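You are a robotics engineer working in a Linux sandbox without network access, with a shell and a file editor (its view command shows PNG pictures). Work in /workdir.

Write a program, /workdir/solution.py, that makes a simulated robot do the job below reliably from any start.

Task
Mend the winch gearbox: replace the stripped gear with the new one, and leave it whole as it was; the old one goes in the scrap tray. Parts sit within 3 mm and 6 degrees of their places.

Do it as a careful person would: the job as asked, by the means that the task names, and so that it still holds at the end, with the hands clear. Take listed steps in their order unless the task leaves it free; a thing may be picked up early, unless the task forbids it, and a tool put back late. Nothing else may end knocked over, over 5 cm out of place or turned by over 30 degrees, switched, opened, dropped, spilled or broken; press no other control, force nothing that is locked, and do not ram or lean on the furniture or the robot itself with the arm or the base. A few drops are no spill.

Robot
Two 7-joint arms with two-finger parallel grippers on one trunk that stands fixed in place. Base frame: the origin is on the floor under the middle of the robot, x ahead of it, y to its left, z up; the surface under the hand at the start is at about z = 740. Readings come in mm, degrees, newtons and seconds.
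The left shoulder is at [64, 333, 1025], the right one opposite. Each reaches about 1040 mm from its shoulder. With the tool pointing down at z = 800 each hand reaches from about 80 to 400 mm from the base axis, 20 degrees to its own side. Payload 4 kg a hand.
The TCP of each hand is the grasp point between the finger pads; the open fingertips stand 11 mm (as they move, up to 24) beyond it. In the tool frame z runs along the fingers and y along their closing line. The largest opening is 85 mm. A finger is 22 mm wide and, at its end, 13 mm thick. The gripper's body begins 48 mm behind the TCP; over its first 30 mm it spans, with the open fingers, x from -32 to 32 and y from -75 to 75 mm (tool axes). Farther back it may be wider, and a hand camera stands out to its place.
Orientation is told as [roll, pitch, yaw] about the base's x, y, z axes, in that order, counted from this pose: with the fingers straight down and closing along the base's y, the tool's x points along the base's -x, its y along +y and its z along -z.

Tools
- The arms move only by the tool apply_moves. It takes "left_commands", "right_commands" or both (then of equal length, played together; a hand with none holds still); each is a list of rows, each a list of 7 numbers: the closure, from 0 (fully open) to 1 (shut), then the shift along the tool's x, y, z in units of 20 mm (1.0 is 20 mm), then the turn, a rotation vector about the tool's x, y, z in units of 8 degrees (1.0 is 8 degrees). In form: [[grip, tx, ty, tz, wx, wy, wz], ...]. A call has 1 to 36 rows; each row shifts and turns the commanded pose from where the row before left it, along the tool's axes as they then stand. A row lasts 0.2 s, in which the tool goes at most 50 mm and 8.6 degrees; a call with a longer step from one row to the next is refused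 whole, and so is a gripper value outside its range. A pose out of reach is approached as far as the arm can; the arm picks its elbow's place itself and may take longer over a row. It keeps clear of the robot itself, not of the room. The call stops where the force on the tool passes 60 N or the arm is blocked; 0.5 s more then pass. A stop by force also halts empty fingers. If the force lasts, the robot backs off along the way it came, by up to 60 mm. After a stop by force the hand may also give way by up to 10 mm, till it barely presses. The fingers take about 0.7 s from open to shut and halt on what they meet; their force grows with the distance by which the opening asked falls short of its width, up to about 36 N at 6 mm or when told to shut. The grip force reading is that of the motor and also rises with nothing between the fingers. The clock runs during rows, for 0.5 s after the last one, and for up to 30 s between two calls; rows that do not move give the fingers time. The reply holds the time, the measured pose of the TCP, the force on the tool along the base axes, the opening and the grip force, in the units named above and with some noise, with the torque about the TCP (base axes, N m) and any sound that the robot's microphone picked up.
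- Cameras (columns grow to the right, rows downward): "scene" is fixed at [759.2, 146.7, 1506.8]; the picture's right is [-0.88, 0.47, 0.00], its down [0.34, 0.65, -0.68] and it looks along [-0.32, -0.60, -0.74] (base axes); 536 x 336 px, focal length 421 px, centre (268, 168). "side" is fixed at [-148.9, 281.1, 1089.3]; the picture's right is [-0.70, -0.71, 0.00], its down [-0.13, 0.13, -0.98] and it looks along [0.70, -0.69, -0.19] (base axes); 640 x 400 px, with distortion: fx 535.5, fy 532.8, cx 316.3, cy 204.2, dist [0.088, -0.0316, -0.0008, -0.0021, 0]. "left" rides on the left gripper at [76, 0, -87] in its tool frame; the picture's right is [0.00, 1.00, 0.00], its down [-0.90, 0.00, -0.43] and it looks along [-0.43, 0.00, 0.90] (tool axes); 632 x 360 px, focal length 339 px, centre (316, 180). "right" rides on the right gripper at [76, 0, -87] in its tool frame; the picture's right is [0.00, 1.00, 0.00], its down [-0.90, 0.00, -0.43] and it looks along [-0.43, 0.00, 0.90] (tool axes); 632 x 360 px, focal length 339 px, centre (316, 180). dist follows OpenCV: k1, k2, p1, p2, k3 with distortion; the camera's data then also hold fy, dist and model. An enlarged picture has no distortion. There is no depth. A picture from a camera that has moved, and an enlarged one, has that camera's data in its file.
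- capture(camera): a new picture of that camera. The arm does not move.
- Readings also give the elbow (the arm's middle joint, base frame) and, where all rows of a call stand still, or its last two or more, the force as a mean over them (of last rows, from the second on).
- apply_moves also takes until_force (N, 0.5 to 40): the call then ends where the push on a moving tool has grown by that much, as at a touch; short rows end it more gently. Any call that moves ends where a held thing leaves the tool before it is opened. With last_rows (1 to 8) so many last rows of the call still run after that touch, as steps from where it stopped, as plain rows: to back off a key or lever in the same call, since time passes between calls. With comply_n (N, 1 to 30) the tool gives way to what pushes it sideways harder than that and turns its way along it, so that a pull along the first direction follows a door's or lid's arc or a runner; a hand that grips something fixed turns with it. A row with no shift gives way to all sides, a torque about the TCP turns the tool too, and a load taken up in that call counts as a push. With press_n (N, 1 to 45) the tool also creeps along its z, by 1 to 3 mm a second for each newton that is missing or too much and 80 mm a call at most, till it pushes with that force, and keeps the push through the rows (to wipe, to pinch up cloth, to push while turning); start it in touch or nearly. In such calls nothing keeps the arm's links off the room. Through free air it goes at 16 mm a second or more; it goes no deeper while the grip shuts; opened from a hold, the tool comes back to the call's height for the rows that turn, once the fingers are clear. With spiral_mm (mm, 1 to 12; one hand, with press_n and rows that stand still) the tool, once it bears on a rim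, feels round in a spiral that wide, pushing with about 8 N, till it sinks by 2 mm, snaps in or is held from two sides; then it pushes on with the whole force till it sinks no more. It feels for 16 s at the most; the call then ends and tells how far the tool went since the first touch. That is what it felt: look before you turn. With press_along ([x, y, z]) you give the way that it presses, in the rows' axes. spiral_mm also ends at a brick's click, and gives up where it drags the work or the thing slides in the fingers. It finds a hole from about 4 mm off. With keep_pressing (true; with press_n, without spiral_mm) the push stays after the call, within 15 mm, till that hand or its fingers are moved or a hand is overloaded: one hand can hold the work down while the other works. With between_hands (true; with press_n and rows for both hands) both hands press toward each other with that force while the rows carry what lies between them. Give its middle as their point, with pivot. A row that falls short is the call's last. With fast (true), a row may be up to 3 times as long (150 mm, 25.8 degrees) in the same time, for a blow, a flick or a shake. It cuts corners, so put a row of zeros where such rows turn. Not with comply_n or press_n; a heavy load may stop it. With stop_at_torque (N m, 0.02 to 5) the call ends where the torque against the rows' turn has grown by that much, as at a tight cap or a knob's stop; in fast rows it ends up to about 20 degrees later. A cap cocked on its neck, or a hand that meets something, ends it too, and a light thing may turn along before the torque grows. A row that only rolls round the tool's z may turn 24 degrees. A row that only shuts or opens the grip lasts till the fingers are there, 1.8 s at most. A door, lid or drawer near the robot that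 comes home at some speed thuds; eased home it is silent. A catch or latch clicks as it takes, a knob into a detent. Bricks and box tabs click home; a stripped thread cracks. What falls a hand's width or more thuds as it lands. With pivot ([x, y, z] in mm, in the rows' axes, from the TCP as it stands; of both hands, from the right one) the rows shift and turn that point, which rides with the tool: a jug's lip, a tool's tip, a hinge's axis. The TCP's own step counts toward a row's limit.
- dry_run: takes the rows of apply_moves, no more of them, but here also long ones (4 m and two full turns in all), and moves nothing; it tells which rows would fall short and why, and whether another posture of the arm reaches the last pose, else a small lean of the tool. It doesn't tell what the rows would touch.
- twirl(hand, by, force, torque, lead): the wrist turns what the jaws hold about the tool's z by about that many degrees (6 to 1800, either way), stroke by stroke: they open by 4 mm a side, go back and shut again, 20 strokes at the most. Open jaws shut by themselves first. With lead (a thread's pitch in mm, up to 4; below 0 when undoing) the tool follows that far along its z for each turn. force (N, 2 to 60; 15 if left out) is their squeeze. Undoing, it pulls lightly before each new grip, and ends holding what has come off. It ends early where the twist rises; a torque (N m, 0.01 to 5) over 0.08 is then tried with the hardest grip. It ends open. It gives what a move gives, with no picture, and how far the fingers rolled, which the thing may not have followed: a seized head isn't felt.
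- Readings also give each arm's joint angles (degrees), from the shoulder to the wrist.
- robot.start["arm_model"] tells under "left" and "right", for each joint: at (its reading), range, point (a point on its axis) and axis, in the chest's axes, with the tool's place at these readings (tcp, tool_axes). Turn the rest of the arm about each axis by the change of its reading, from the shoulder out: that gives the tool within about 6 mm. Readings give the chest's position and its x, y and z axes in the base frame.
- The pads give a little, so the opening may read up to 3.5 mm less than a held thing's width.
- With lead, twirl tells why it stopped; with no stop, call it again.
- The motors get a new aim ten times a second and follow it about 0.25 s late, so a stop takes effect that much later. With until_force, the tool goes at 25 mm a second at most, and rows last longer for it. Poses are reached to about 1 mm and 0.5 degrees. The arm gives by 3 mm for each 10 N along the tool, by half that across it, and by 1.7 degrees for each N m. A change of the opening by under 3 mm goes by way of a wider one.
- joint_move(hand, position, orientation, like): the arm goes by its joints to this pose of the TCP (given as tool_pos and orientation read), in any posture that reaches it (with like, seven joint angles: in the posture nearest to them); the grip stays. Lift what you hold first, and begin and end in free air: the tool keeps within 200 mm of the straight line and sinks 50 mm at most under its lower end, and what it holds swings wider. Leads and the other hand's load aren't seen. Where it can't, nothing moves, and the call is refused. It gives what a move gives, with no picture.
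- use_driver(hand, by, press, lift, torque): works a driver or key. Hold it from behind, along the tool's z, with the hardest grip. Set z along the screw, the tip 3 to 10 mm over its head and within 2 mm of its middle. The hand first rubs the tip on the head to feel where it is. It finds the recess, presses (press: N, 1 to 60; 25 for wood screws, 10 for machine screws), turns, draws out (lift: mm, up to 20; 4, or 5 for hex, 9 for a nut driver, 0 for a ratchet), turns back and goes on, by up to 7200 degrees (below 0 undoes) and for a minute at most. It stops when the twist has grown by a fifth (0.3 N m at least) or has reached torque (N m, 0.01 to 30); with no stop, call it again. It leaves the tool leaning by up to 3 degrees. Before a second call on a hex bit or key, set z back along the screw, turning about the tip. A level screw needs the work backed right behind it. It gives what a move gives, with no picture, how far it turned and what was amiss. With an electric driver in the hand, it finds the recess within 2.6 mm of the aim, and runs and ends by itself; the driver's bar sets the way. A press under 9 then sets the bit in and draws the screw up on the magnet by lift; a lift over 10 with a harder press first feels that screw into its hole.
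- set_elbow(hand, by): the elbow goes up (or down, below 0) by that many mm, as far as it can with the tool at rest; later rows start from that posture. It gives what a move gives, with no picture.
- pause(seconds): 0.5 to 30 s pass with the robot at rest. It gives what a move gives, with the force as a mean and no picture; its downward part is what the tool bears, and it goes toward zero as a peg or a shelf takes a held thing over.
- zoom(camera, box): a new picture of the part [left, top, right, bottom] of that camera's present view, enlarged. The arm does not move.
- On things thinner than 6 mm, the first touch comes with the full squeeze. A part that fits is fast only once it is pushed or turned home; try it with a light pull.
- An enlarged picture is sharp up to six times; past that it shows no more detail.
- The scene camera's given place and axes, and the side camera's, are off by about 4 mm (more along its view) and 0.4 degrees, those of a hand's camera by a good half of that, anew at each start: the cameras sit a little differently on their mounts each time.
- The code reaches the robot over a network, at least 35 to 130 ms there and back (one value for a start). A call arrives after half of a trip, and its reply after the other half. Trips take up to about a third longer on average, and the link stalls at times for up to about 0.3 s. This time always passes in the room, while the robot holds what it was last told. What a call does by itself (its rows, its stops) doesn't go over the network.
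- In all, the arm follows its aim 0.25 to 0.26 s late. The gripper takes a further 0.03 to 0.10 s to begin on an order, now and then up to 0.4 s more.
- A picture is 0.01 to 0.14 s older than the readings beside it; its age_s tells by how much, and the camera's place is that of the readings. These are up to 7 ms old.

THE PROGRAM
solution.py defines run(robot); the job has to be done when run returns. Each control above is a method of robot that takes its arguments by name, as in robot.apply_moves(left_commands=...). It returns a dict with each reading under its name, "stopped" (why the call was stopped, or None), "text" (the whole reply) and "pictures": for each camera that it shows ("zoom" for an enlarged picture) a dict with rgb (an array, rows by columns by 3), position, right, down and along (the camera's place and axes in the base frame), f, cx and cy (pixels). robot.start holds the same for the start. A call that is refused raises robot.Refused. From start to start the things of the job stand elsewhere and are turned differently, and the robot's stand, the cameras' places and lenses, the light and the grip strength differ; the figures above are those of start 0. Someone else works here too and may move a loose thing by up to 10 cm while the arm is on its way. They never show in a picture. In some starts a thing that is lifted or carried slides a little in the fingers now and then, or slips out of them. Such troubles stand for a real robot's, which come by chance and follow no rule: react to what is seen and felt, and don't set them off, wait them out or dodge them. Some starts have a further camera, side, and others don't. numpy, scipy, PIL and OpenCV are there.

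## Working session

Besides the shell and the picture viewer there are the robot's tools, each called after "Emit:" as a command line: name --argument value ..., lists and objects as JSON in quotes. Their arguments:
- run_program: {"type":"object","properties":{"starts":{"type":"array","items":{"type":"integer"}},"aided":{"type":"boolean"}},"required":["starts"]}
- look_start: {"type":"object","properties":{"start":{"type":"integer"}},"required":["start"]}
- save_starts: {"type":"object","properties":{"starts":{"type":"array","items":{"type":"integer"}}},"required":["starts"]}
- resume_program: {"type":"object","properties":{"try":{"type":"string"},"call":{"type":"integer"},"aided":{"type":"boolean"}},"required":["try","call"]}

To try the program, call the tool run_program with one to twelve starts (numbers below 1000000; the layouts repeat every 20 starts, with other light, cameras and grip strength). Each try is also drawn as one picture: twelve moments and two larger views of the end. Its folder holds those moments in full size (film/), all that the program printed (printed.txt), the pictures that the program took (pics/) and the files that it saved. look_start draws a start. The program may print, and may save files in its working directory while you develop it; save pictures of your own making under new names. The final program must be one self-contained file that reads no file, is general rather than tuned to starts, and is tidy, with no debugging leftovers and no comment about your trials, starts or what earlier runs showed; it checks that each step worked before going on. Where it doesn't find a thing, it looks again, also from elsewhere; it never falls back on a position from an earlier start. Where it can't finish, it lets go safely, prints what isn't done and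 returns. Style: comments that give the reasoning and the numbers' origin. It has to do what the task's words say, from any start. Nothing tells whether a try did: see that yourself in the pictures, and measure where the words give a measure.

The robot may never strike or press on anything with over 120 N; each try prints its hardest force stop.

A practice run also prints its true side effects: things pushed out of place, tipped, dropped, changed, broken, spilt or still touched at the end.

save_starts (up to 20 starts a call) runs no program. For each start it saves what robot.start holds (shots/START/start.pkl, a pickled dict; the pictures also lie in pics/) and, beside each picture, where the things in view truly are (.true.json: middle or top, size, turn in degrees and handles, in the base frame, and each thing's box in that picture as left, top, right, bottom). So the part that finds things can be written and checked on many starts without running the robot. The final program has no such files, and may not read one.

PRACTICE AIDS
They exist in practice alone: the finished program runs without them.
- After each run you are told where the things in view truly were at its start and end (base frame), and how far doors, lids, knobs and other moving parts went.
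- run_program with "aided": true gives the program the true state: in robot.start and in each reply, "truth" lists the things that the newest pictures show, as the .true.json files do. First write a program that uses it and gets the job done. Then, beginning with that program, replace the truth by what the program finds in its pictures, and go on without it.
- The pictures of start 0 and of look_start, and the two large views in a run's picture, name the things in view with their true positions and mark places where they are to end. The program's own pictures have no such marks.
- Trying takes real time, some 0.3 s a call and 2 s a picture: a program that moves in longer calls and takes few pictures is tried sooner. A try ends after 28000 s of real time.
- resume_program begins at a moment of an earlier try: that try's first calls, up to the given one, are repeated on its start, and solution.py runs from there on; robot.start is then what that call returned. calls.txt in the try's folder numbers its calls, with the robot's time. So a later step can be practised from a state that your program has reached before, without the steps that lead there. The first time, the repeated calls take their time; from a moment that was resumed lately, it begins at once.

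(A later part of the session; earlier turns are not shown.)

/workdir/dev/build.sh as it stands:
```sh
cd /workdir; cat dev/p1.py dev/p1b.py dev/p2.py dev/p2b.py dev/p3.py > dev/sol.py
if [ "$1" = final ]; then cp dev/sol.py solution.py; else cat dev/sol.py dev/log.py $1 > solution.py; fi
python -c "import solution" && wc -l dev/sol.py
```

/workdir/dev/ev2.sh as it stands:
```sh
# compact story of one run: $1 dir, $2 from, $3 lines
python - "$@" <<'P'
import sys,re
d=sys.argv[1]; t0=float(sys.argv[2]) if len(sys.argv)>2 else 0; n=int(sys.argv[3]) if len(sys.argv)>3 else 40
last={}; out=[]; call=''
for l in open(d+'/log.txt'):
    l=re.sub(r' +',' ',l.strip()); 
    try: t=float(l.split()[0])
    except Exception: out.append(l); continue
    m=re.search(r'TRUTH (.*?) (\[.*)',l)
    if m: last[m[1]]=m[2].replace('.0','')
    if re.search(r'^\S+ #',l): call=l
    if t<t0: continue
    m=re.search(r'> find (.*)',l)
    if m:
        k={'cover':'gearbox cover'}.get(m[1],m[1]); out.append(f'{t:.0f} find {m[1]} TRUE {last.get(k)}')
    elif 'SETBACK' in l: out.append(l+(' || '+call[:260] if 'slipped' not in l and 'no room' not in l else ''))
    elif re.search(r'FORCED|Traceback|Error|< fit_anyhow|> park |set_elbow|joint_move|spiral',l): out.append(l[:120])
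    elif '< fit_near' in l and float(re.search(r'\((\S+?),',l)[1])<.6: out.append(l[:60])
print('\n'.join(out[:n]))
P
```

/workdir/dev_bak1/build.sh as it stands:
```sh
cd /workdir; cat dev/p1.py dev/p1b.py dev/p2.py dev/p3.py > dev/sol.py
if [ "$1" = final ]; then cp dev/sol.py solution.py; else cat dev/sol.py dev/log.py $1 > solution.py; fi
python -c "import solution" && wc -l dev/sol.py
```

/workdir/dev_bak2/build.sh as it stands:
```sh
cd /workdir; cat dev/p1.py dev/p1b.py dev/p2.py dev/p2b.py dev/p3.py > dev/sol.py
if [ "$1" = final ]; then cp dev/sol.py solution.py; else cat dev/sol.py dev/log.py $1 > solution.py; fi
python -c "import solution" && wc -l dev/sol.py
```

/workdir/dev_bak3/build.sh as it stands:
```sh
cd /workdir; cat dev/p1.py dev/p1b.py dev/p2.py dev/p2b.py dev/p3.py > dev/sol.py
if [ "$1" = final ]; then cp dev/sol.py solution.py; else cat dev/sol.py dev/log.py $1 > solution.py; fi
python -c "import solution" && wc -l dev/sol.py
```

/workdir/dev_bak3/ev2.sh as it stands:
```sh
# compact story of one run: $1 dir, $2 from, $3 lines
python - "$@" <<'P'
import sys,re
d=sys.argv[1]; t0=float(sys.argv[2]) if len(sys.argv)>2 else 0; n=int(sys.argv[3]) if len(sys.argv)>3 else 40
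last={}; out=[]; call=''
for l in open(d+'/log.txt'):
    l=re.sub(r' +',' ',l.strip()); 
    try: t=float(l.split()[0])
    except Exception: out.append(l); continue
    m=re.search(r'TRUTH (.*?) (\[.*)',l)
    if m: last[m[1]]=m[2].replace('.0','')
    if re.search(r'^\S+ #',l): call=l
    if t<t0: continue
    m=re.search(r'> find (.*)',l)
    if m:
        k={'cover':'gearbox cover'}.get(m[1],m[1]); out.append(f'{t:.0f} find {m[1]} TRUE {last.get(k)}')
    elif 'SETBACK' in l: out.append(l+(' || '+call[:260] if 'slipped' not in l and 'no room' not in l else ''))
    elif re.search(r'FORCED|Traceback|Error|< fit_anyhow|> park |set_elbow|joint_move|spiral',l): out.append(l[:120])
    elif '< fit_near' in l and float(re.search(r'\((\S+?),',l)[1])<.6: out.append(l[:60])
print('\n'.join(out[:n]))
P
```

Emit:
run_program --starts '[620,640,641,642,644,648]' --aided true

```text
start 620: the program ran to its end; ended at 271 s after 138 calls; force stops 0; side effects: none; picture: runs/031_start620/film.png
truly, at the start (base frame, mm): new gear middle [376.0, -360.0, 751.0], turned 163.0 degrees; gearbox cover middle [538.0, -442.0, 800.0], turned -90.0 degrees; stripped gear middle [538.0, -428.0, 790.0], turned -90.0 degrees; scrap tray top [353.0, -489.0, 744.0], turned 45.0 degrees; folded orange t-shirt middle [405.0, -202.0, 771.0], turned -89.0 degrees; scrap tray middle [353.0, -489.0, 751.0], turned 45.0 degrees; folded orange t-shirt middle [408.0, -198.0, 750.0], turned -91.0 degrees; microfiber cloth middle [594.0, -54.0, 759.0]
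truly, at the end (base frame, mm): new gear middle [376.0, -360.0, 751.0], turned 163.0 degrees; gearbox cover middle [608.0, -275.0, 762.0], turned -90.0 degrees; stripped gear middle [354.0, -490.0, 755.0], turned -86.0 degrees; scrap tray top [353.0, -489.0, 744.0], turned 45.0 degrees; scrap tray middle [353.0, -489.0, 751.0], turned 45.0 degrees; folded orange t-shirt middle [405.0, -202.0, 771.0], turned -89.0 degrees; folded orange t-shirt middle [408.0, -198.0, 750.0], turned -91.0 degrees; microfiber cloth middle [594.0, -54.0, 759.0]; gearbox leaflet middle [786.0, -339.0, 873.0], turned -89.0 degrees
Stopped, as the hand has no room for the new gear. Not done: fitting the new gear, putting the cover back, a last look in the scrap tray

start 640: the program ran to its end; ended at 205 s after 125 calls; force stops 0; side effects: none; picture: runs/031_start640/film.png
truly, at the start (base frame, mm): new gear middle [376.0, -360.0, 751.0], turned 163.0 degrees; gearbox cover middle [538.0, -442.0, 800.0], turned -90.0 degrees; stripped gear middle [538.0, -428.0, 790.0], turned -90.0 degrees; scrap tray top [353.0, -489.0, 744.0], turned 45.0 degrees; folded orange t-shirt middle [405.0, -202.0, 771.0], turned -89.0 degrees; microfiber cloth middle [594.0, -54.0, 759.0]; folded orange t-shirt middle [408.0, -198.0, 750.0], turned -91.0 degrees; scrap tray middle [353.0, -489.0, 751.0], turned 45.0 degrees; scrap cup middle [758.0, -38.0, 770.0], turned -100.0 degrees
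truly, at the end (base frame, mm): new gear middle [376.0, -360.0, 751.0], turned 163.0 degrees; gearbox cover middle [600.0, -276.0, 762.0], turned -90.0 degrees; stripped gear middle [350.0, -487.0, 755.0], turned -86.0 degrees; scrap tray top [353.0, -489.0, 744.0], turned 45.0 degrees; scrap tray middle [353.0, -489.0, 751.0], turned 45.0 degrees; folded orange t-shirt middle [405.0, -202.0, 771.0], turned -89.0 degrees; folded orange t-shirt middle [408.0, -198.0, 750.0], turned -91.0 degrees; microfiber cloth middle [594.0, -54.0, 759.0]; gearbox leaflet middle [786.0, -339.0, 873.0], turned -89.0 degrees
Stopped, as the hand has no room for the new gear. Not done: fitting the new gear, putting the cover back, a last look in the scrap tray

start 641: the program ran to its end; ended at 475 s after 238 calls; force stops 0; side effects: none; picture: runs/031_start641/film.png
truly, at the start (base frame, mm): new gear middle [532.0, -450.0, 751.0], turned -6.0 degrees; gearbox cover middle [638.0, -442.0, 800.0], turned -90.0 degrees; stripped gear middle [638.0, -428.0, 790.0], turned -90.0 degrees; scrap tray top [422.0, -430.0, 744.0], turned -95.0 degrees; folded orange t-shirt middle [505.0, -202.0, 771.0], turned -89.0 degrees; microfiber cloth middle [694.0, -54.0, 759.0]; folded orange t-shirt middle [508.0, -198.0, 750.0], turned -91.0 degrees; scrap tray middle [422.0, -430.0, 751.0], turned -95.0 degrees; scrap cup middle [858.0, -38.0, 770.0], turned -100.0 degrees
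truly, at the end (base frame, mm): new gear middle [638.0, -429.0, 790.0], turned -91.0 degrees; gearbox cover middle [638.0, -442.0, 800.0], turned -90.0 degrees; stripped gear middle [418.0, -420.0, 763.0], turned 1.0 degrees; scrap tray top [422.0, -430.0, 744.0], turned -95.0 degrees; scrap tray middle [422.0, -430.0, 751.0], turned -95.0 degrees; folded orange t-shirt middle [505.0, -202.0, 771.0], turned -89.0 degrees; folded orange t-shirt middle [508.0, -198.0, 750.0], turned -91.0 degrees
The gearbox is mended.

start 642: the program ran to its end; ended at 436 s after 215 calls; force stops 0; side effects: none; picture: runs/031_start642/film.png
truly, at the start (base frame, mm): new gear middle [527.0, -438.0, 751.0], turned 50.0 degrees; gearbox cover middle [638.0, -492.0, 800.0], turned -90.0 degrees; stripped gear middle [638.0, -478.0, 790.0], turned -90.0 degrees; scrap tray top [470.0, -534.0, 744.0], turned 2.0 degrees; folded orange t-shirt middle [505.0, -252.0, 771.0], turned -89.0 degrees; folded orange t-shirt middle [508.0, -248.0, 750.0], turned -91.0 degrees; scrap tray middle [470.0, -534.0, 751.0], turned 2.0 degrees; microfiber cloth middle [694.0, -104.0, 759.0]
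truly, at the end (base frame, mm): new gear middle [638.0, -479.0, 790.0], turned 105.0 degrees; gearbox cover middle [638.0, -493.0, 800.0], turned -90.0 degrees; stripped gear middle [466.0, -534.0, 755.0], turned -157.0 degrees; scrap tray top [470.0, -534.0, 744.0], turned 2.0 degrees; scrap tray middle [470.0, -534.0, 751.0], turned 2.0 degrees; folded orange t-shirt middle [505.0, -252.0, 771.0], turned -89.0 degrees; folded orange t-shirt middle [508.0, -248.0, 750.0], turned -91.0 degrees
The gearbox is mended.

start 644: the program ran to its end; ended at 451 s after 231 calls; force stops 0; side effects: none; picture: runs/031_start644/film.png
truly, at the start (base frame, mm): new gear middle [434.0, -418.0, 751.0], turned -95.0 degrees; gearbox cover middle [538.0, -492.0, 800.0], turned -90.0 degrees; stripped gear middle [538.0, -478.0, 790.0], turned -90.0 degrees; scrap tray top [399.0, -545.0, 744.0], turned -95.0 degrees; scrap tray middle [399.0, -545.0, 751.0], turned -95.0 degrees; folded orange t-shirt middle [405.0, -252.0, 771.0], turned -89.0 degrees; microfiber cloth middle [594.0, -104.0, 759.0]; folded orange t-shirt middle [408.0, -248.0, 750.0], turned -91.0 degrees; gearbox leaflet middle [797.0, -376.0, 873.0], turned -92.0 degrees
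truly, at the end (base frame, mm): new gear middle [539.0, -478.0, 790.0], turned -132.0 degrees; gearbox cover middle [538.0, -492.0, 800.0], turned -90.0 degrees; stripped gear middle [397.0, -547.0, 755.0], turned -86.0 degrees; scrap tray top [399.0, -545.0, 744.0], turned -95.0 degrees; scrap tray middle [399.0, -545.0, 751.0], turned -95.0 degrees; folded orange t-shirt middle [405.0, -252.0, 771.0], turned -89.0 degrees; folded orange t-shirt middle [408.0, -248.0, 750.0], turned -91.0 degrees
The gearbox is mended.

start 648: the program ran to its end; ended at 319 s after 177 calls; force stops 0; side effects: none; picture: runs/031_start648/film.png
truly, at the start (base frame, mm): new gear middle [411.0, -405.0, 751.0], turned -16.0 degrees; gearbox cover middle [588.0, -442.0, 800.0], turned -90.0 degrees; stripped gear middle [588.0, -428.0, 790.0], turned -90.0 degrees; scrap tray top [441.0, -495.0, 744.0], turned -84.0 degrees; folded orange t-shirt middle [455.0, -202.0, 771.0], turned -89.0 degrees; folded orange t-shirt middle [458.0, -198.0, 750.0], turned -91.0 degrees; scrap tray middle [441.0, -495.0, 751.0], turned -84.0 degrees; microfiber cloth middle [644.0, -54.0, 759.0]
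truly, at the end (base frame, mm): new gear middle [588.0, -429.0, 790.0], turned -34.0 degrees; gearbox cover middle [588.0, -443.0, 800.0], turned -90.0 degrees; stripped gear middle [410.0, -494.0, 758.0], turned -100.0 degrees; scrap tray top [441.0, -495.0, 744.0], turned -84.0 degrees; scrap tray middle [441.0, -495.0, 751.0], turned -84.0 degrees; folded orange t-shirt middle [455.0, -202.0, 771.0], turned -89.0 degrees; folded orange t-shirt middle [458.0, -198.0, 750.0], turned -91.0 degrees
The gearbox is mended.
```

```bash
cd /workdir; ls runs/031_start641 | grep -v pkl | tr '\n' ' '; for s in 641 642 644 648; do echo == $s; bash dev/ev2.sh runs/031_start$s 90 60 | grep -v -e set_elbow -e joint_move | cut -c1-200; done; grep -E "dry|no room" runs/031_start640/log.txt | sed -e 's/  */ /g' | cut -c1-200 | tail -4
```

```text
calls.txt film film.png log.txt pics printed.txt solution.py == 641
91 find stripped gear TRUE [638, -428, 790] yaw -90 tilt 0
112.6 FORCED DROP old in_box
115.4 SETBACK the part slipped out of the fingers
124 find stripped gear TRUE [650, -430, 791] yaw 63 tilt 127
141.3 < fit_anyhow (0.66,<[ 651.4 -439.1 798.3] y-177.4 t127.4>) cpu 41.9
202 find new gear TRUE [532, -450, 751] yaw -6 tilt 0
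220.3 < fit_anyhow (0.89,<[ 532.3 -449.8 740.6] y-2.7 t0.3>) cpu 2.7
228.6 SETBACK the new gear has been moved || 228.6 #113 12 [532.5, -449.2, 820.2] [-0.4, -0.2, -2.4] F [0.4, 0.3, 0.7] gap 30.1 elb 300/110 J10,44,40,97,-34,51,-139
232 find new gear TRUE [532, -361, 751] yaw -5 tilt 0
239.3 < fit_near (0.00,None) cpu 1.6
257.3 < fit_anyhow (0.89,<[ 532.3 -360.7 740.5] y-1.9 t0.3>) cpu 3.2
276.6 FORCED DROP new in_box
279.3 SETBACK the part slipped out of the fingers
282 find new gear TRUE [625, -431, 792] yaw 21 tilt 125
300.1 < fit_anyhow (0.77,<[ 623.6 -439.9 798.1] y-174.4 t124.6>) cpu 31.0
300.1 > park new gear
360 find new gear TRUE [651, -273, 751] yaw -90 tilt 0
371.1 < fit_near (0.00,None) cpu 1.7
390.7 < fit_anyhow (0.90,<[ 651.1 -273.3 740.2] y-4.0 t0.3>) cpu 4.2
421 find new gear TRUE [638, -429, 790] yaw -90 tilt 0
426 find cover TRUE [710, -275, 762] yaw -90 tilt 0
462 find cover TRUE [638, -442, 800] yaw -90 tilt 0
== 642
104.8 FORCED DROP old in_box
107.6 SETBACK the part slipped out of the fingers
115 find stripped gear TRUE [625, -542, 799] yaw -110 tilt 20
131.1 < fit_anyhow (0.68,<[ 627.2 -538.2 788.9] y3.0 t19.1>) cpu 3.4
164 find new gear TRUE [527, -438, 751] yaw 50 tilt 0
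183.3 < fit_anyhow (0.83,<[ 527.5 -437.7 740.6] y-1.9 t0.3>) cpu 2.2
201.2 FORCED DROP new in_box
204.4 SETBACK the part slipped out of the fingers
207 find new gear TRUE [626, -542, 799] yaw 43 tilt 20
225.0 < fit_anyhow (0.00,None) cpu 39.7
269.8 < fit_anyhow (0.00,None) cpu 50.4
311.5 < fit_anyhow (0.84,<[ 628.1 -538.5 789. ] y5.0 t19.1>) cpu 4.5
311.5 > park new gear
345 find new gear TRUE [645, -331, 751] yaw 98 tilt 0
383 find new gear TRUE [638, -479, 790] yaw 104 tilt 1
388 find cover TRUE [705, -323, 762] yaw -90 tilt 0
424 find cover TRUE [638, -493, 800] yaw -90 tilt 0
== 644
98.5 FORCED DROP old in_box
101.3 SETBACK the part slipped out of the fingers
109 find stripped gear TRUE [541, -523, 804] yaw -88 tilt 0
126.8 < fit_anyhow (0.00,None) cpu 41.8
171.1 < fit_anyhow (0.62,<[ 541.3 -523.1 792.7] y-1.8 t0.2>) cpu 2.7
202 find new gear TRUE [434, -418, 751] yaw -95 tilt 0
218.8 < fit_anyhow (0.76,<[ 433.6 -417.4 740.1] y5.2 t0.2>) cpu 2.4
239.7 FORCED DROP new in_box
242.4 SETBACK the part slipped out of the fingers
245 find new gear TRUE [551, -496, 796] yaw -48 tilt 25
261.5 < fit_anyhow (0.78,<[ 548.6 -499.6 785.9] y8.5 t24.6>) cpu 32.2
261.5 > park new gear
306.2 SETBACK the fingers met something over the new gear || 306.2 #149 8 {'until_force': 5} [556.8, -485.8, 824.0] [-4.8, 24.3, 52.4] F [-0.7, -0.6, 1.4] gap 29.6 elb 340/62 J8,49,22,82,8,59,-123 sto
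309 find new gear TRUE [551, -496, 796] yaw -48 tilt 25
316.3 > park new gear
327.3 SETBACK the fingers met something over the new gear || 327.3 #161 8 {'until_force': 5} [552.2, -486.2, 825.5] [-15.8, 7.2, 24.2] F [-0.5, 0.0, 0.7] gap 30.0 elb 343/79 J10,43,28,95,-3,42,-142 st
330 find new gear TRUE [551, -496, 796] yaw -48 tilt 25
336.2 > park new gear
364 find new gear TRUE [545, -330, 751] yaw -133 tilt 0
400 find new gear TRUE [538, -478, 790] yaw -132 tilt 1
405 find cover TRUE [606, -323, 762] yaw -90 tilt 0
440 find cover TRUE [538, -492, 800] yaw -90 tilt 0
== 648
100.3 FORCED DROP old in_box
103.1 SETBACK the part slipped out of the fingers
111 find stripped gear TRUE [565, -422, 797] yaw -52 tilt 90
129.1 < fit_anyhow (0.63,<[ 573.9 -415.3 795.8] y-5.8 t89.8>) cpu 23.0
182 find new gear TRUE [411, -405, 751] yaw -16 tilt 0
198.7 < fit_anyhow (0.85,<[ 410.6 -404.9 740.3] y1.3 t0.2>) cpu 2.4
216.5 FORCED DROP new in_tray
219.2 SETBACK the part slipped out of the fingers
222 find new gear TRUE [451, -484, 755] yaw -24 tilt 0
237.6 < fit_anyhow (0.85,<[ 451. -484.1 744.2] y6.7 t0.3>) cpu 4.1
268 find new gear TRUE [588, -429, 790] yaw -34 tilt 0
273 find cover TRUE [660, -275, 762] yaw -90 tilt 0
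307 find cover TRUE [588, -443, 800] yaw -90 tilt 0
 173.1 SETBACK the hand has no room for the new gear
 182.5 SETBACK the hand has no room for the new gear
 191.8 SETBACK the hand has no room for the new gear
 201.2 SETBACK the hand has no room for the new gear
```

```bash
cd /workdir && bash dev/build.sh final && wc -l solution.py && awk 'length>120' solution.py | head && sed -n 1,330p solution.py
```

```text
1292 dev/sol.py
1292 solution.py
"""Mend the winch gearbox with the right arm and its hand camera.

The cover is parked on the table, the stripped gear goes in the scrap tray, the new gear goes on the
shaft and the cover goes back. Parts are found by fitting their outlines to pictures. Every step is
checked by sight or touch and is repeated from a fresh look if a part has moved or slipped.
Lengths are in mm, angles in degrees, forces in newtons.
"""
from collections import namedtuple
from contextlib import suppress
from itertools import groupby, product

import cv2
import numpy as np
from scipy.ndimage import distance_transform_edt, gaussian_filter1d, maximum_filter
from scipy.optimize import least_squares
from scipy.spatial.transform import Rotation

# ---------------------------------------------------------------- the parts
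# Sizes were measured from hand camera pictures. Each part has its origin under its middle, z up, and
# y along its length.

TABLE_Z = 740.0          # from the task; only a first guess, the calibration measures it
Teeth = namedtuple("Teeth", "count root tip foot head")    # radii, then half widths of a tooth
BIG_TEETH = Teeth(32, 23.0, 26.0, 1.39, 0.77)
PINION_TEETH = Teeth(12, 7.5, 10.5, 1.23, 0.83)
GEAR_TEETH = Teeth(26, 18.0, 21.0, 1.37, 0.78)             # the stripped gear and the new one
DISC_TOP, HUB_TOP, HUB_RADIUS, BORE_RADIUS = 8.0, 22.0, 8.95, 3.3

BIG_AT, PINION_AT = (0, -30.0, 47.0), (0, 42.5, 48.0)      # middles of their top faces, in the gearbox
GEAR_SEAT, COVER_SEAT = (0, 14.0, 39.0), (0, 0, 38.0)
SHAFT_TOP = 57.5
RIM = (32.9, 67.85, 46.0)                                  # half width, half length, height
MOTOR_AT, DRUM_AT = (55, 41.5, 0), (50, -30, 0)            # these two stand out from the gearbox's side

HOUSING = (*RIM[:2], 0, RIM[2])                            # blocks: half width, half length, foot, top
MOTOR, DRUM = (22, 13, 8, 34), (18, 17, 3, 37)
COVER, HANDLE = (28.85, 63.8, 0.0, 27.8), (5.2, 17.5, 28.5, 43.7)
COVER_WALL = 2.5
TRAY_HALF, TRAY_FLOOR, TRAY_TOP = 47.5, 4.0, 22.0

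X, Y, UP = np.eye(3)


# ---------------------------------------------------------------- geometry

def rotation(vector):
    """The matrix of a rotation vector given in degrees."""
    return cv2.Rodrigues(np.radians(np.asarray(vector, float)))[0]


def turn_between(a, b):
    """The rotation vector, in the axes of a, that turns the axes a into b."""
    return Rotation.from_matrix(a.T @ b).as_rotvec(degrees=True)


def unit(v):
    return v / (np.linalg.norm(v, axis=-1, keepdims=True) + 1e-12)


def bearing(x, y):
    return np.degrees(np.arctan2(y, x))


def wrap(angle, period=360.0):
    return (angle + period / 2) % period - period / 2


class Pose:
    """An origin t and axes R (columns). `a @ b` places b, a pose or points, that is given in a."""

    def __init__(self, t=(0, 0, 0), R=None):
        self.t = np.array(t, float)
        self.R = np.eye(3) if R is None else R

    def __matmul__(self, other):
        if isinstance(other, Pose):
            return Pose(self @ other.t, self.R @ other.R)
        return np.asarray(other, float) @ self.R.T + self.t

    @property
    def inv(self):
        return Pose(-self.R.T @ self.t, self.R.T)

    @property
    def yaw(self):
        """The turn about the vertical that is left when the z axis is set plumb the shortest way."""
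        R = self.R if self.R[2, 2] > 0 else self.R * [-1, 1, -1]
        return bearing(R[0, 0] + R[1, 1], R[1, 0] - R[0, 1])

    @property
    def tilt(self):
        return np.degrees(np.arccos(np.clip(self.R[2, 2], -1, 1)))

    def moved(self, shift=(0, 0, 0), turn=(0, 0, 0)):
        """Shifted along and turned about its own axes."""
        return self @ Pose(shift, rotation(turn))

    def shifted(self, shift):
        """Shifted along the outer axes."""
        return Pose(self.t + shift, self.R)

    def varied(self, change, axes):
        """Shifted by change[:3] along the given axes, and turned by change[3:] about them."""
        return Pose(self.t + axes @ change[:3], rotation(axes @ change[3:6]) @ self.R)


def upright(position, yaw=0.0):
    return Pose(position, rotation(UP * yaw))


def tilts(step, most):
    """Turns that tip the z axis every way, in even steps of about this many degrees."""
    return [rotation(rotation(UP * towards) @ X * tilt) for tilt in range(0, most + 1, step)
            for towards in np.linspace(0, 360, int(360 * np.sin(np.radians(tilt)) / step) + 1, endpoint=False)]


# ---------------------------------------------------------------- outlines
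# An outline is an array of [point, tangent] samples. Which edges show depends on where the eye is.

def lines(ends, spacing=4.0):
    """Samples on straight edges, kept off the corners, which are rounded."""
    samples = []
    for a, b in np.asarray(ends, float):
        count = max(2, int(np.linalg.norm(b - a) / spacing))
        points = a + np.arange(1, count + 1)[:, None] / (count + 1) * (b - a)
        samples.append(np.stack([points, np.tile(unit(b - a), (count, 1))], 1))
    return np.concatenate(samples)


def circle(radius, z, count):
    spokes = np.array([rotation(UP * 360 * k / count).T for k in range(count)])
    return np.stack([radius * spokes[:, 0] + z * UP, spokes[:, 1]], 1)


def rectangle(half_x, half_y, z):
    corners = np.array([[-half_x, -half_y, z], [-half_x, half_y, z], [half_x, half_y, z], [half_x, -half_y, z]])
    return np.stack([corners, np.roll(corners, -1, 0)], 1)


def block(size, eye=None):
    """The ends of a block's edges: all twelve, or those that make its silhouette for an eye."""
    low, high = np.array([-size[0], -size[1], size[2]]), np.array([size[0], size[1], size[3]])
    ends = []
    for i, j in ((0, 1), (1, 2), (2, 0)):
        for a in (low, high):
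            for b in (low, high):
                edge = np.array([low, high])
                edge[:, i], edge[:, j] = a[i], b[j]
                outward = np.sign(edge[0] - (low + high) / 2)
                if eye is None or np.prod(((eye - edge[0]) * outward)[[i, j]]) < 0:
                    ends.append(edge)
    return np.array(ends)


def tooth_ring(teeth, z=0.0):
    """Tips, roots and flanks of all the teeth, one of which points along x."""
    between = rotation(UP * 180 / teeth.count)
    foot, head = np.array([teeth.root, teeth.foot, z]), np.array([teeth.tip, teeth.head, z])
    tooth = [[head * [1, 0, 1], Y], [between @ (foot * [1, 0, 1]), between @ Y]]
    tooth += [[(foot + along * (head - foot)) * [1, side, 1], unit(head - foot) * [1, side, 1]]
              for side in (-1, 1) for along in (0.35, 0.7)]
    return np.concatenate([np.array(tooth) @ rotation(UP * 360 * k / teeth.count).T for k in range(teeth.count)])


BIG_RING, PINION_RING, GEAR_RING = map(tooth_ring, (BIG_TEETH, PINION_TEETH, GEAR_TEETH))
GEAR_FACE = tooth_ring(GEAR_TEETH, DISC_TOP)
GEAR_UNDERSIDE = np.concatenate([GEAR_RING, circle(BORE_RADIUS, 0, 52)])    # weighs as much as the hub
HUB_END = np.concatenate([circle(HUB_RADIUS, HUB_TOP, 36), circle(BORE_RADIUS, HUB_TOP, 16)])
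COVER_EDGES = np.concatenate([lines(block(COVER), 8.0), lines(block(HANDLE), 3.0)])
RIM_EDGE = lines(rectangle(*RIM))


def gear_outline(eye):
    if eye[2] < DISC_TOP / 2:
        return GEAR_UNDERSIDE
    rays = eye - GEAR_FACE[:, 0]
    heights = np.linspace(0, HUB_TOP - DISC_TOP, 5)[:, None, None]
    passing = GEAR_FACE[:, 0] + heights * rays / np.maximum(rays[:, 2:], 1)
    past_hub = np.linalg.norm(passing[..., :2], axis=-1).min(0) > HUB_RADIUS + 1
    return np.concatenate([GEAR_FACE[past_hub], HUB_END])


def cover_outline(eye):
    """Its silhouette, and the edges of its top or of its rim, whichever is turned to the eye."""
    ends = np.concatenate([block(COVER, eye), rectangle(COVER[0], COVER[1], COVER[3] if eye[2] > 0 else 0)])
    ends = np.unique(np.sort(ends, axis=1), axis=0)
    return np.concatenate([lines(ends), lines(block(HANDLE, eye), 2.0)])


# ---------------------------------------------------------------- pictures

FINGER_HALF = 11.0       # half of a finger's width


def fingertip(gap):
    """How far the fingertips stand beyond the TCP: they swing forward as they shut."""
    return np.interp(gap, [17, 32, 53, 85], [24.3, 23.3, 20.3, 11.0])


def finger_blocks(gap):
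    """Corners, in the tool's axes, of blocks that enclose the fingers and their linkages."""
    tip, pad = fingertip(gap), gap / 2 - 0.5

    def section(half_x, thickness, z):
        return [[x, y, z] for x in (-half_x, half_x) for y in (pad, pad + thickness)]

    blocks = [section(11.5, 9, tip) + section(12, 18, tip - 38),
              section(14, 18, tip - 32) + section(20, 40, tip - 55) + section(20, 45, -48)]
    return [np.array(corners) * [1, side, 1] for corners in blocks for side in (-1, 1)]


class View:
    """A picture of the hand camera, with where the camera was and which pixels the fingers leave clear.

    The light differs from day to day, so each pixel's shade is told by how much redder and yellower it
    is than the table's wood, and by its brightness against the picture's median.
    """

    def __init__(self, picture, tool, gap, mount, wood):
        self.rgb = picture["rgb"].astype(np.float32)
        self.f = picture["f"]
        self.centre = np.array([picture["cx"], picture["cy"]]) - 0.5      # pixel centres lie at halves
        self.tool, self.camera = tool, tool @ mount
        self.clear = ~self.covered([tool @ corners for corners in finger_blocks(gap)])
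        level = self.rgb.max(-1) + 1
        usual = np.median(level[self.clear] if self.clear.any() else level)
        self.shade = np.dstack([hue(self.rgb) - wood, level / usual]).astype(np.float32)

    def project(self, points, camera=None):
        p = (camera or self.camera).inv @ points
        return self.f * p[..., :2] / np.maximum(p[..., 2:], 1.0) + self.centre

    def back_project(self, pixels, z):
        """Where the rays through these pixels meet the level z."""
        slopes = (np.asarray(pixels, float) - self.centre) / self.f
        rays = np.concatenate([slopes, np.ones_like(slopes[..., :1])], -1) @ self.camera.R.T
        return self.camera.t + rays * (z - self.camera.t[2]) / np.minimum(rays[..., 2:], -0.1)

    def scale(self, point):
        """Pixels per mm at a point."""
        return self.f / max((self.camera.inv @ point)[2], 1.0)

    def covered(self, bodies):
        """The pixels that these convex bodies, given by their corners, cover."""
        mask = np.zeros(self.rgb.shape[:2], np.uint8)
        for corners in bodies:
            pixels = np.clip(self.project(corners), -1e4, 1e4).round().astype(np.int32)
            cv2.fillConvexPoly(mask, cv2.convexHull(pixels), 1)
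        return mask > 0

    def shows(self, pixels):
        return sample(self.clear.astype(np.float32), pixels) > 0.99

    def colours(self, points):
        """The colours seen at these points, and which of the points are in sight."""
        pixels = self.project(points)
        return sample(self.rgb, pixels), self.shows(pixels)


def sample(image, pixels):
    """The image at an array of (column, row) places; zero outside it."""
    places = np.asarray(pixels, np.float32).reshape(len(pixels), -1, 2)
    return cv2.remap(image, places, None, cv2.INTER_LINEAR).reshape(pixels.shape[:-1] + image.shape[2:])


def blur(image, sigma):
    return cv2.GaussianBlur(image, (0, 0), sigma).reshape(image.shape)


def hue(rgb):
    """The log ratios of red to green and of green to blue, which shade changes little."""
    return -np.diff(np.log(rgb + 4), axis=-1)


def plane_grid(half, step):
    x, y = (np.arange(-round(h / step), round(h / step) + 1) * step for h in half)
    return np.stack(np.broadcast_arrays(x[:, None], y[None, :], 0.0), -1)


def peaks(values, apart, count):
    """Indices of the highest local maxima, the highest first."""
    found = np.argwhere((values == maximum_filter(values, apart)) & (values > 0))
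    return sorted(map(tuple, found), key=lambda at: -values[at])[:count]


def find_rings(view, plane, half, teeth, count=1, step=0.5):
    """Rings of these teeth on a plane, within `half` of its origin: a list of (clarity, pose).

    The picture is laid on the plane and correlated with a wave that runs round a circle once per
    tooth. The size of the reply tells a ring whatever its colour, and the angle where its teeth point.
    """
    grid = plane_grid(np.broadcast_to(half, 2) + teeth.tip + 2, step)
    rgb, seen = view.colours(plane @ grid)
    level, seen = np.log(rgb + 12), seen.astype(np.float32)[..., None]
    detail = seen * (level - blur(level * seen, 1.5 / step) / (blur(seen, 1.5 / step) + 1e-3))
    detail /= np.sqrt(blur((detail ** 2).mean(2, keepdims=True), 2 / step) + 0.03 ** 2)   # 3 % is grain
    offsets = plane_grid([teeth.tip + 1] * 2, step) @ [1, 1j, 0]
    band = np.exp(-((np.abs(offsets) - (teeth.root + teeth.tip) / 2) / 1.35) ** 4)
    wave = band * np.exp(1j * teeth.count * np.angle(offsets)) / band.sum()
    reply = cv2.filter2D(detail, -1, wave.real) + 1j * cv2.filter2D(detail, -1, wave.imag)
    clarity = np.sqrt((np.abs(reply) ** 2).mean(2)) * (np.abs(grid[..., :2]) <= half).all(-1)
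    return [(clarity[at], plane.moved(grid[at], UP * np.angle(reply[at].sum(), deg=True) / teeth.count))
            for at in peaks(clarity, int(teeth.tip / step), count)]


def find_edges(view, pixels, normals, reach):
    """For each pixel the offset along its normal to the likeliest edge, and that edge's strength, 0 to 1."""
    steps = np.arange(-reach - 2, reach + 2.1, 0.5)
    beside = np.array([-1, 0, 1])[:, None] * (normals[:, ::-1] * [1, -1])[:, None, None]
    patch = sample(view.rgb, pixels[:, None, None] + steps[:, None, None] * normals[:, None, None] + beside)
    patch /= patch.mean(axis=(1, 2, 3), keepdims=True) + 12          # contrast, so that shade matters little
    across = 2 * gaussian_filter1d(patch.mean(2), 1.5, axis=1, order=1, mode="nearest")
    along = gaussian_filter1d(patch[:, :, 2] - patch[:, :, 0], 1.5, axis=1, mode="nearest") / 2
    slope = np.sqrt((across ** 2).mean(2))
    net = np.maximum(slope ** 2 - (along ** 2).mean(2), 0)           # an edge that crosses ours counts nothing
    strength = net / (net + 0.025 ** 2)
    merit = strength * net ** 0.15 * np.exp(-(steps / reach) ** 2) * (slope == maximum_filter(slope, (1, 3)))
    rows, best = np.arange(len(pixels)), merit[:, 4:-4].argmax(1) + 4
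    before, at, after = slope[rows, best - 1], slope[rows, best], slope[rows, best + 1]
    offset = steps[best] + np.clip((after - before) / (4 * (2 * at - before - after) + 1e-9), -0.5, 0.5)
    return offset, strength[rows, best] * (merit[rows, best] > 0)


def fit(views, scene, sigma, reaches):
    """Adjust the unknowns of a scene till its outlines lie on the pictures' edges.

    scene(x, view) gives the camera and a list of (outline function, pose). The unknowns x start at
    zero and are expected within sigma of it. Each round looks for edges within one of the reaches.
    Returns x and the support: the share of the visible outline that has an edge on it.
    """
```

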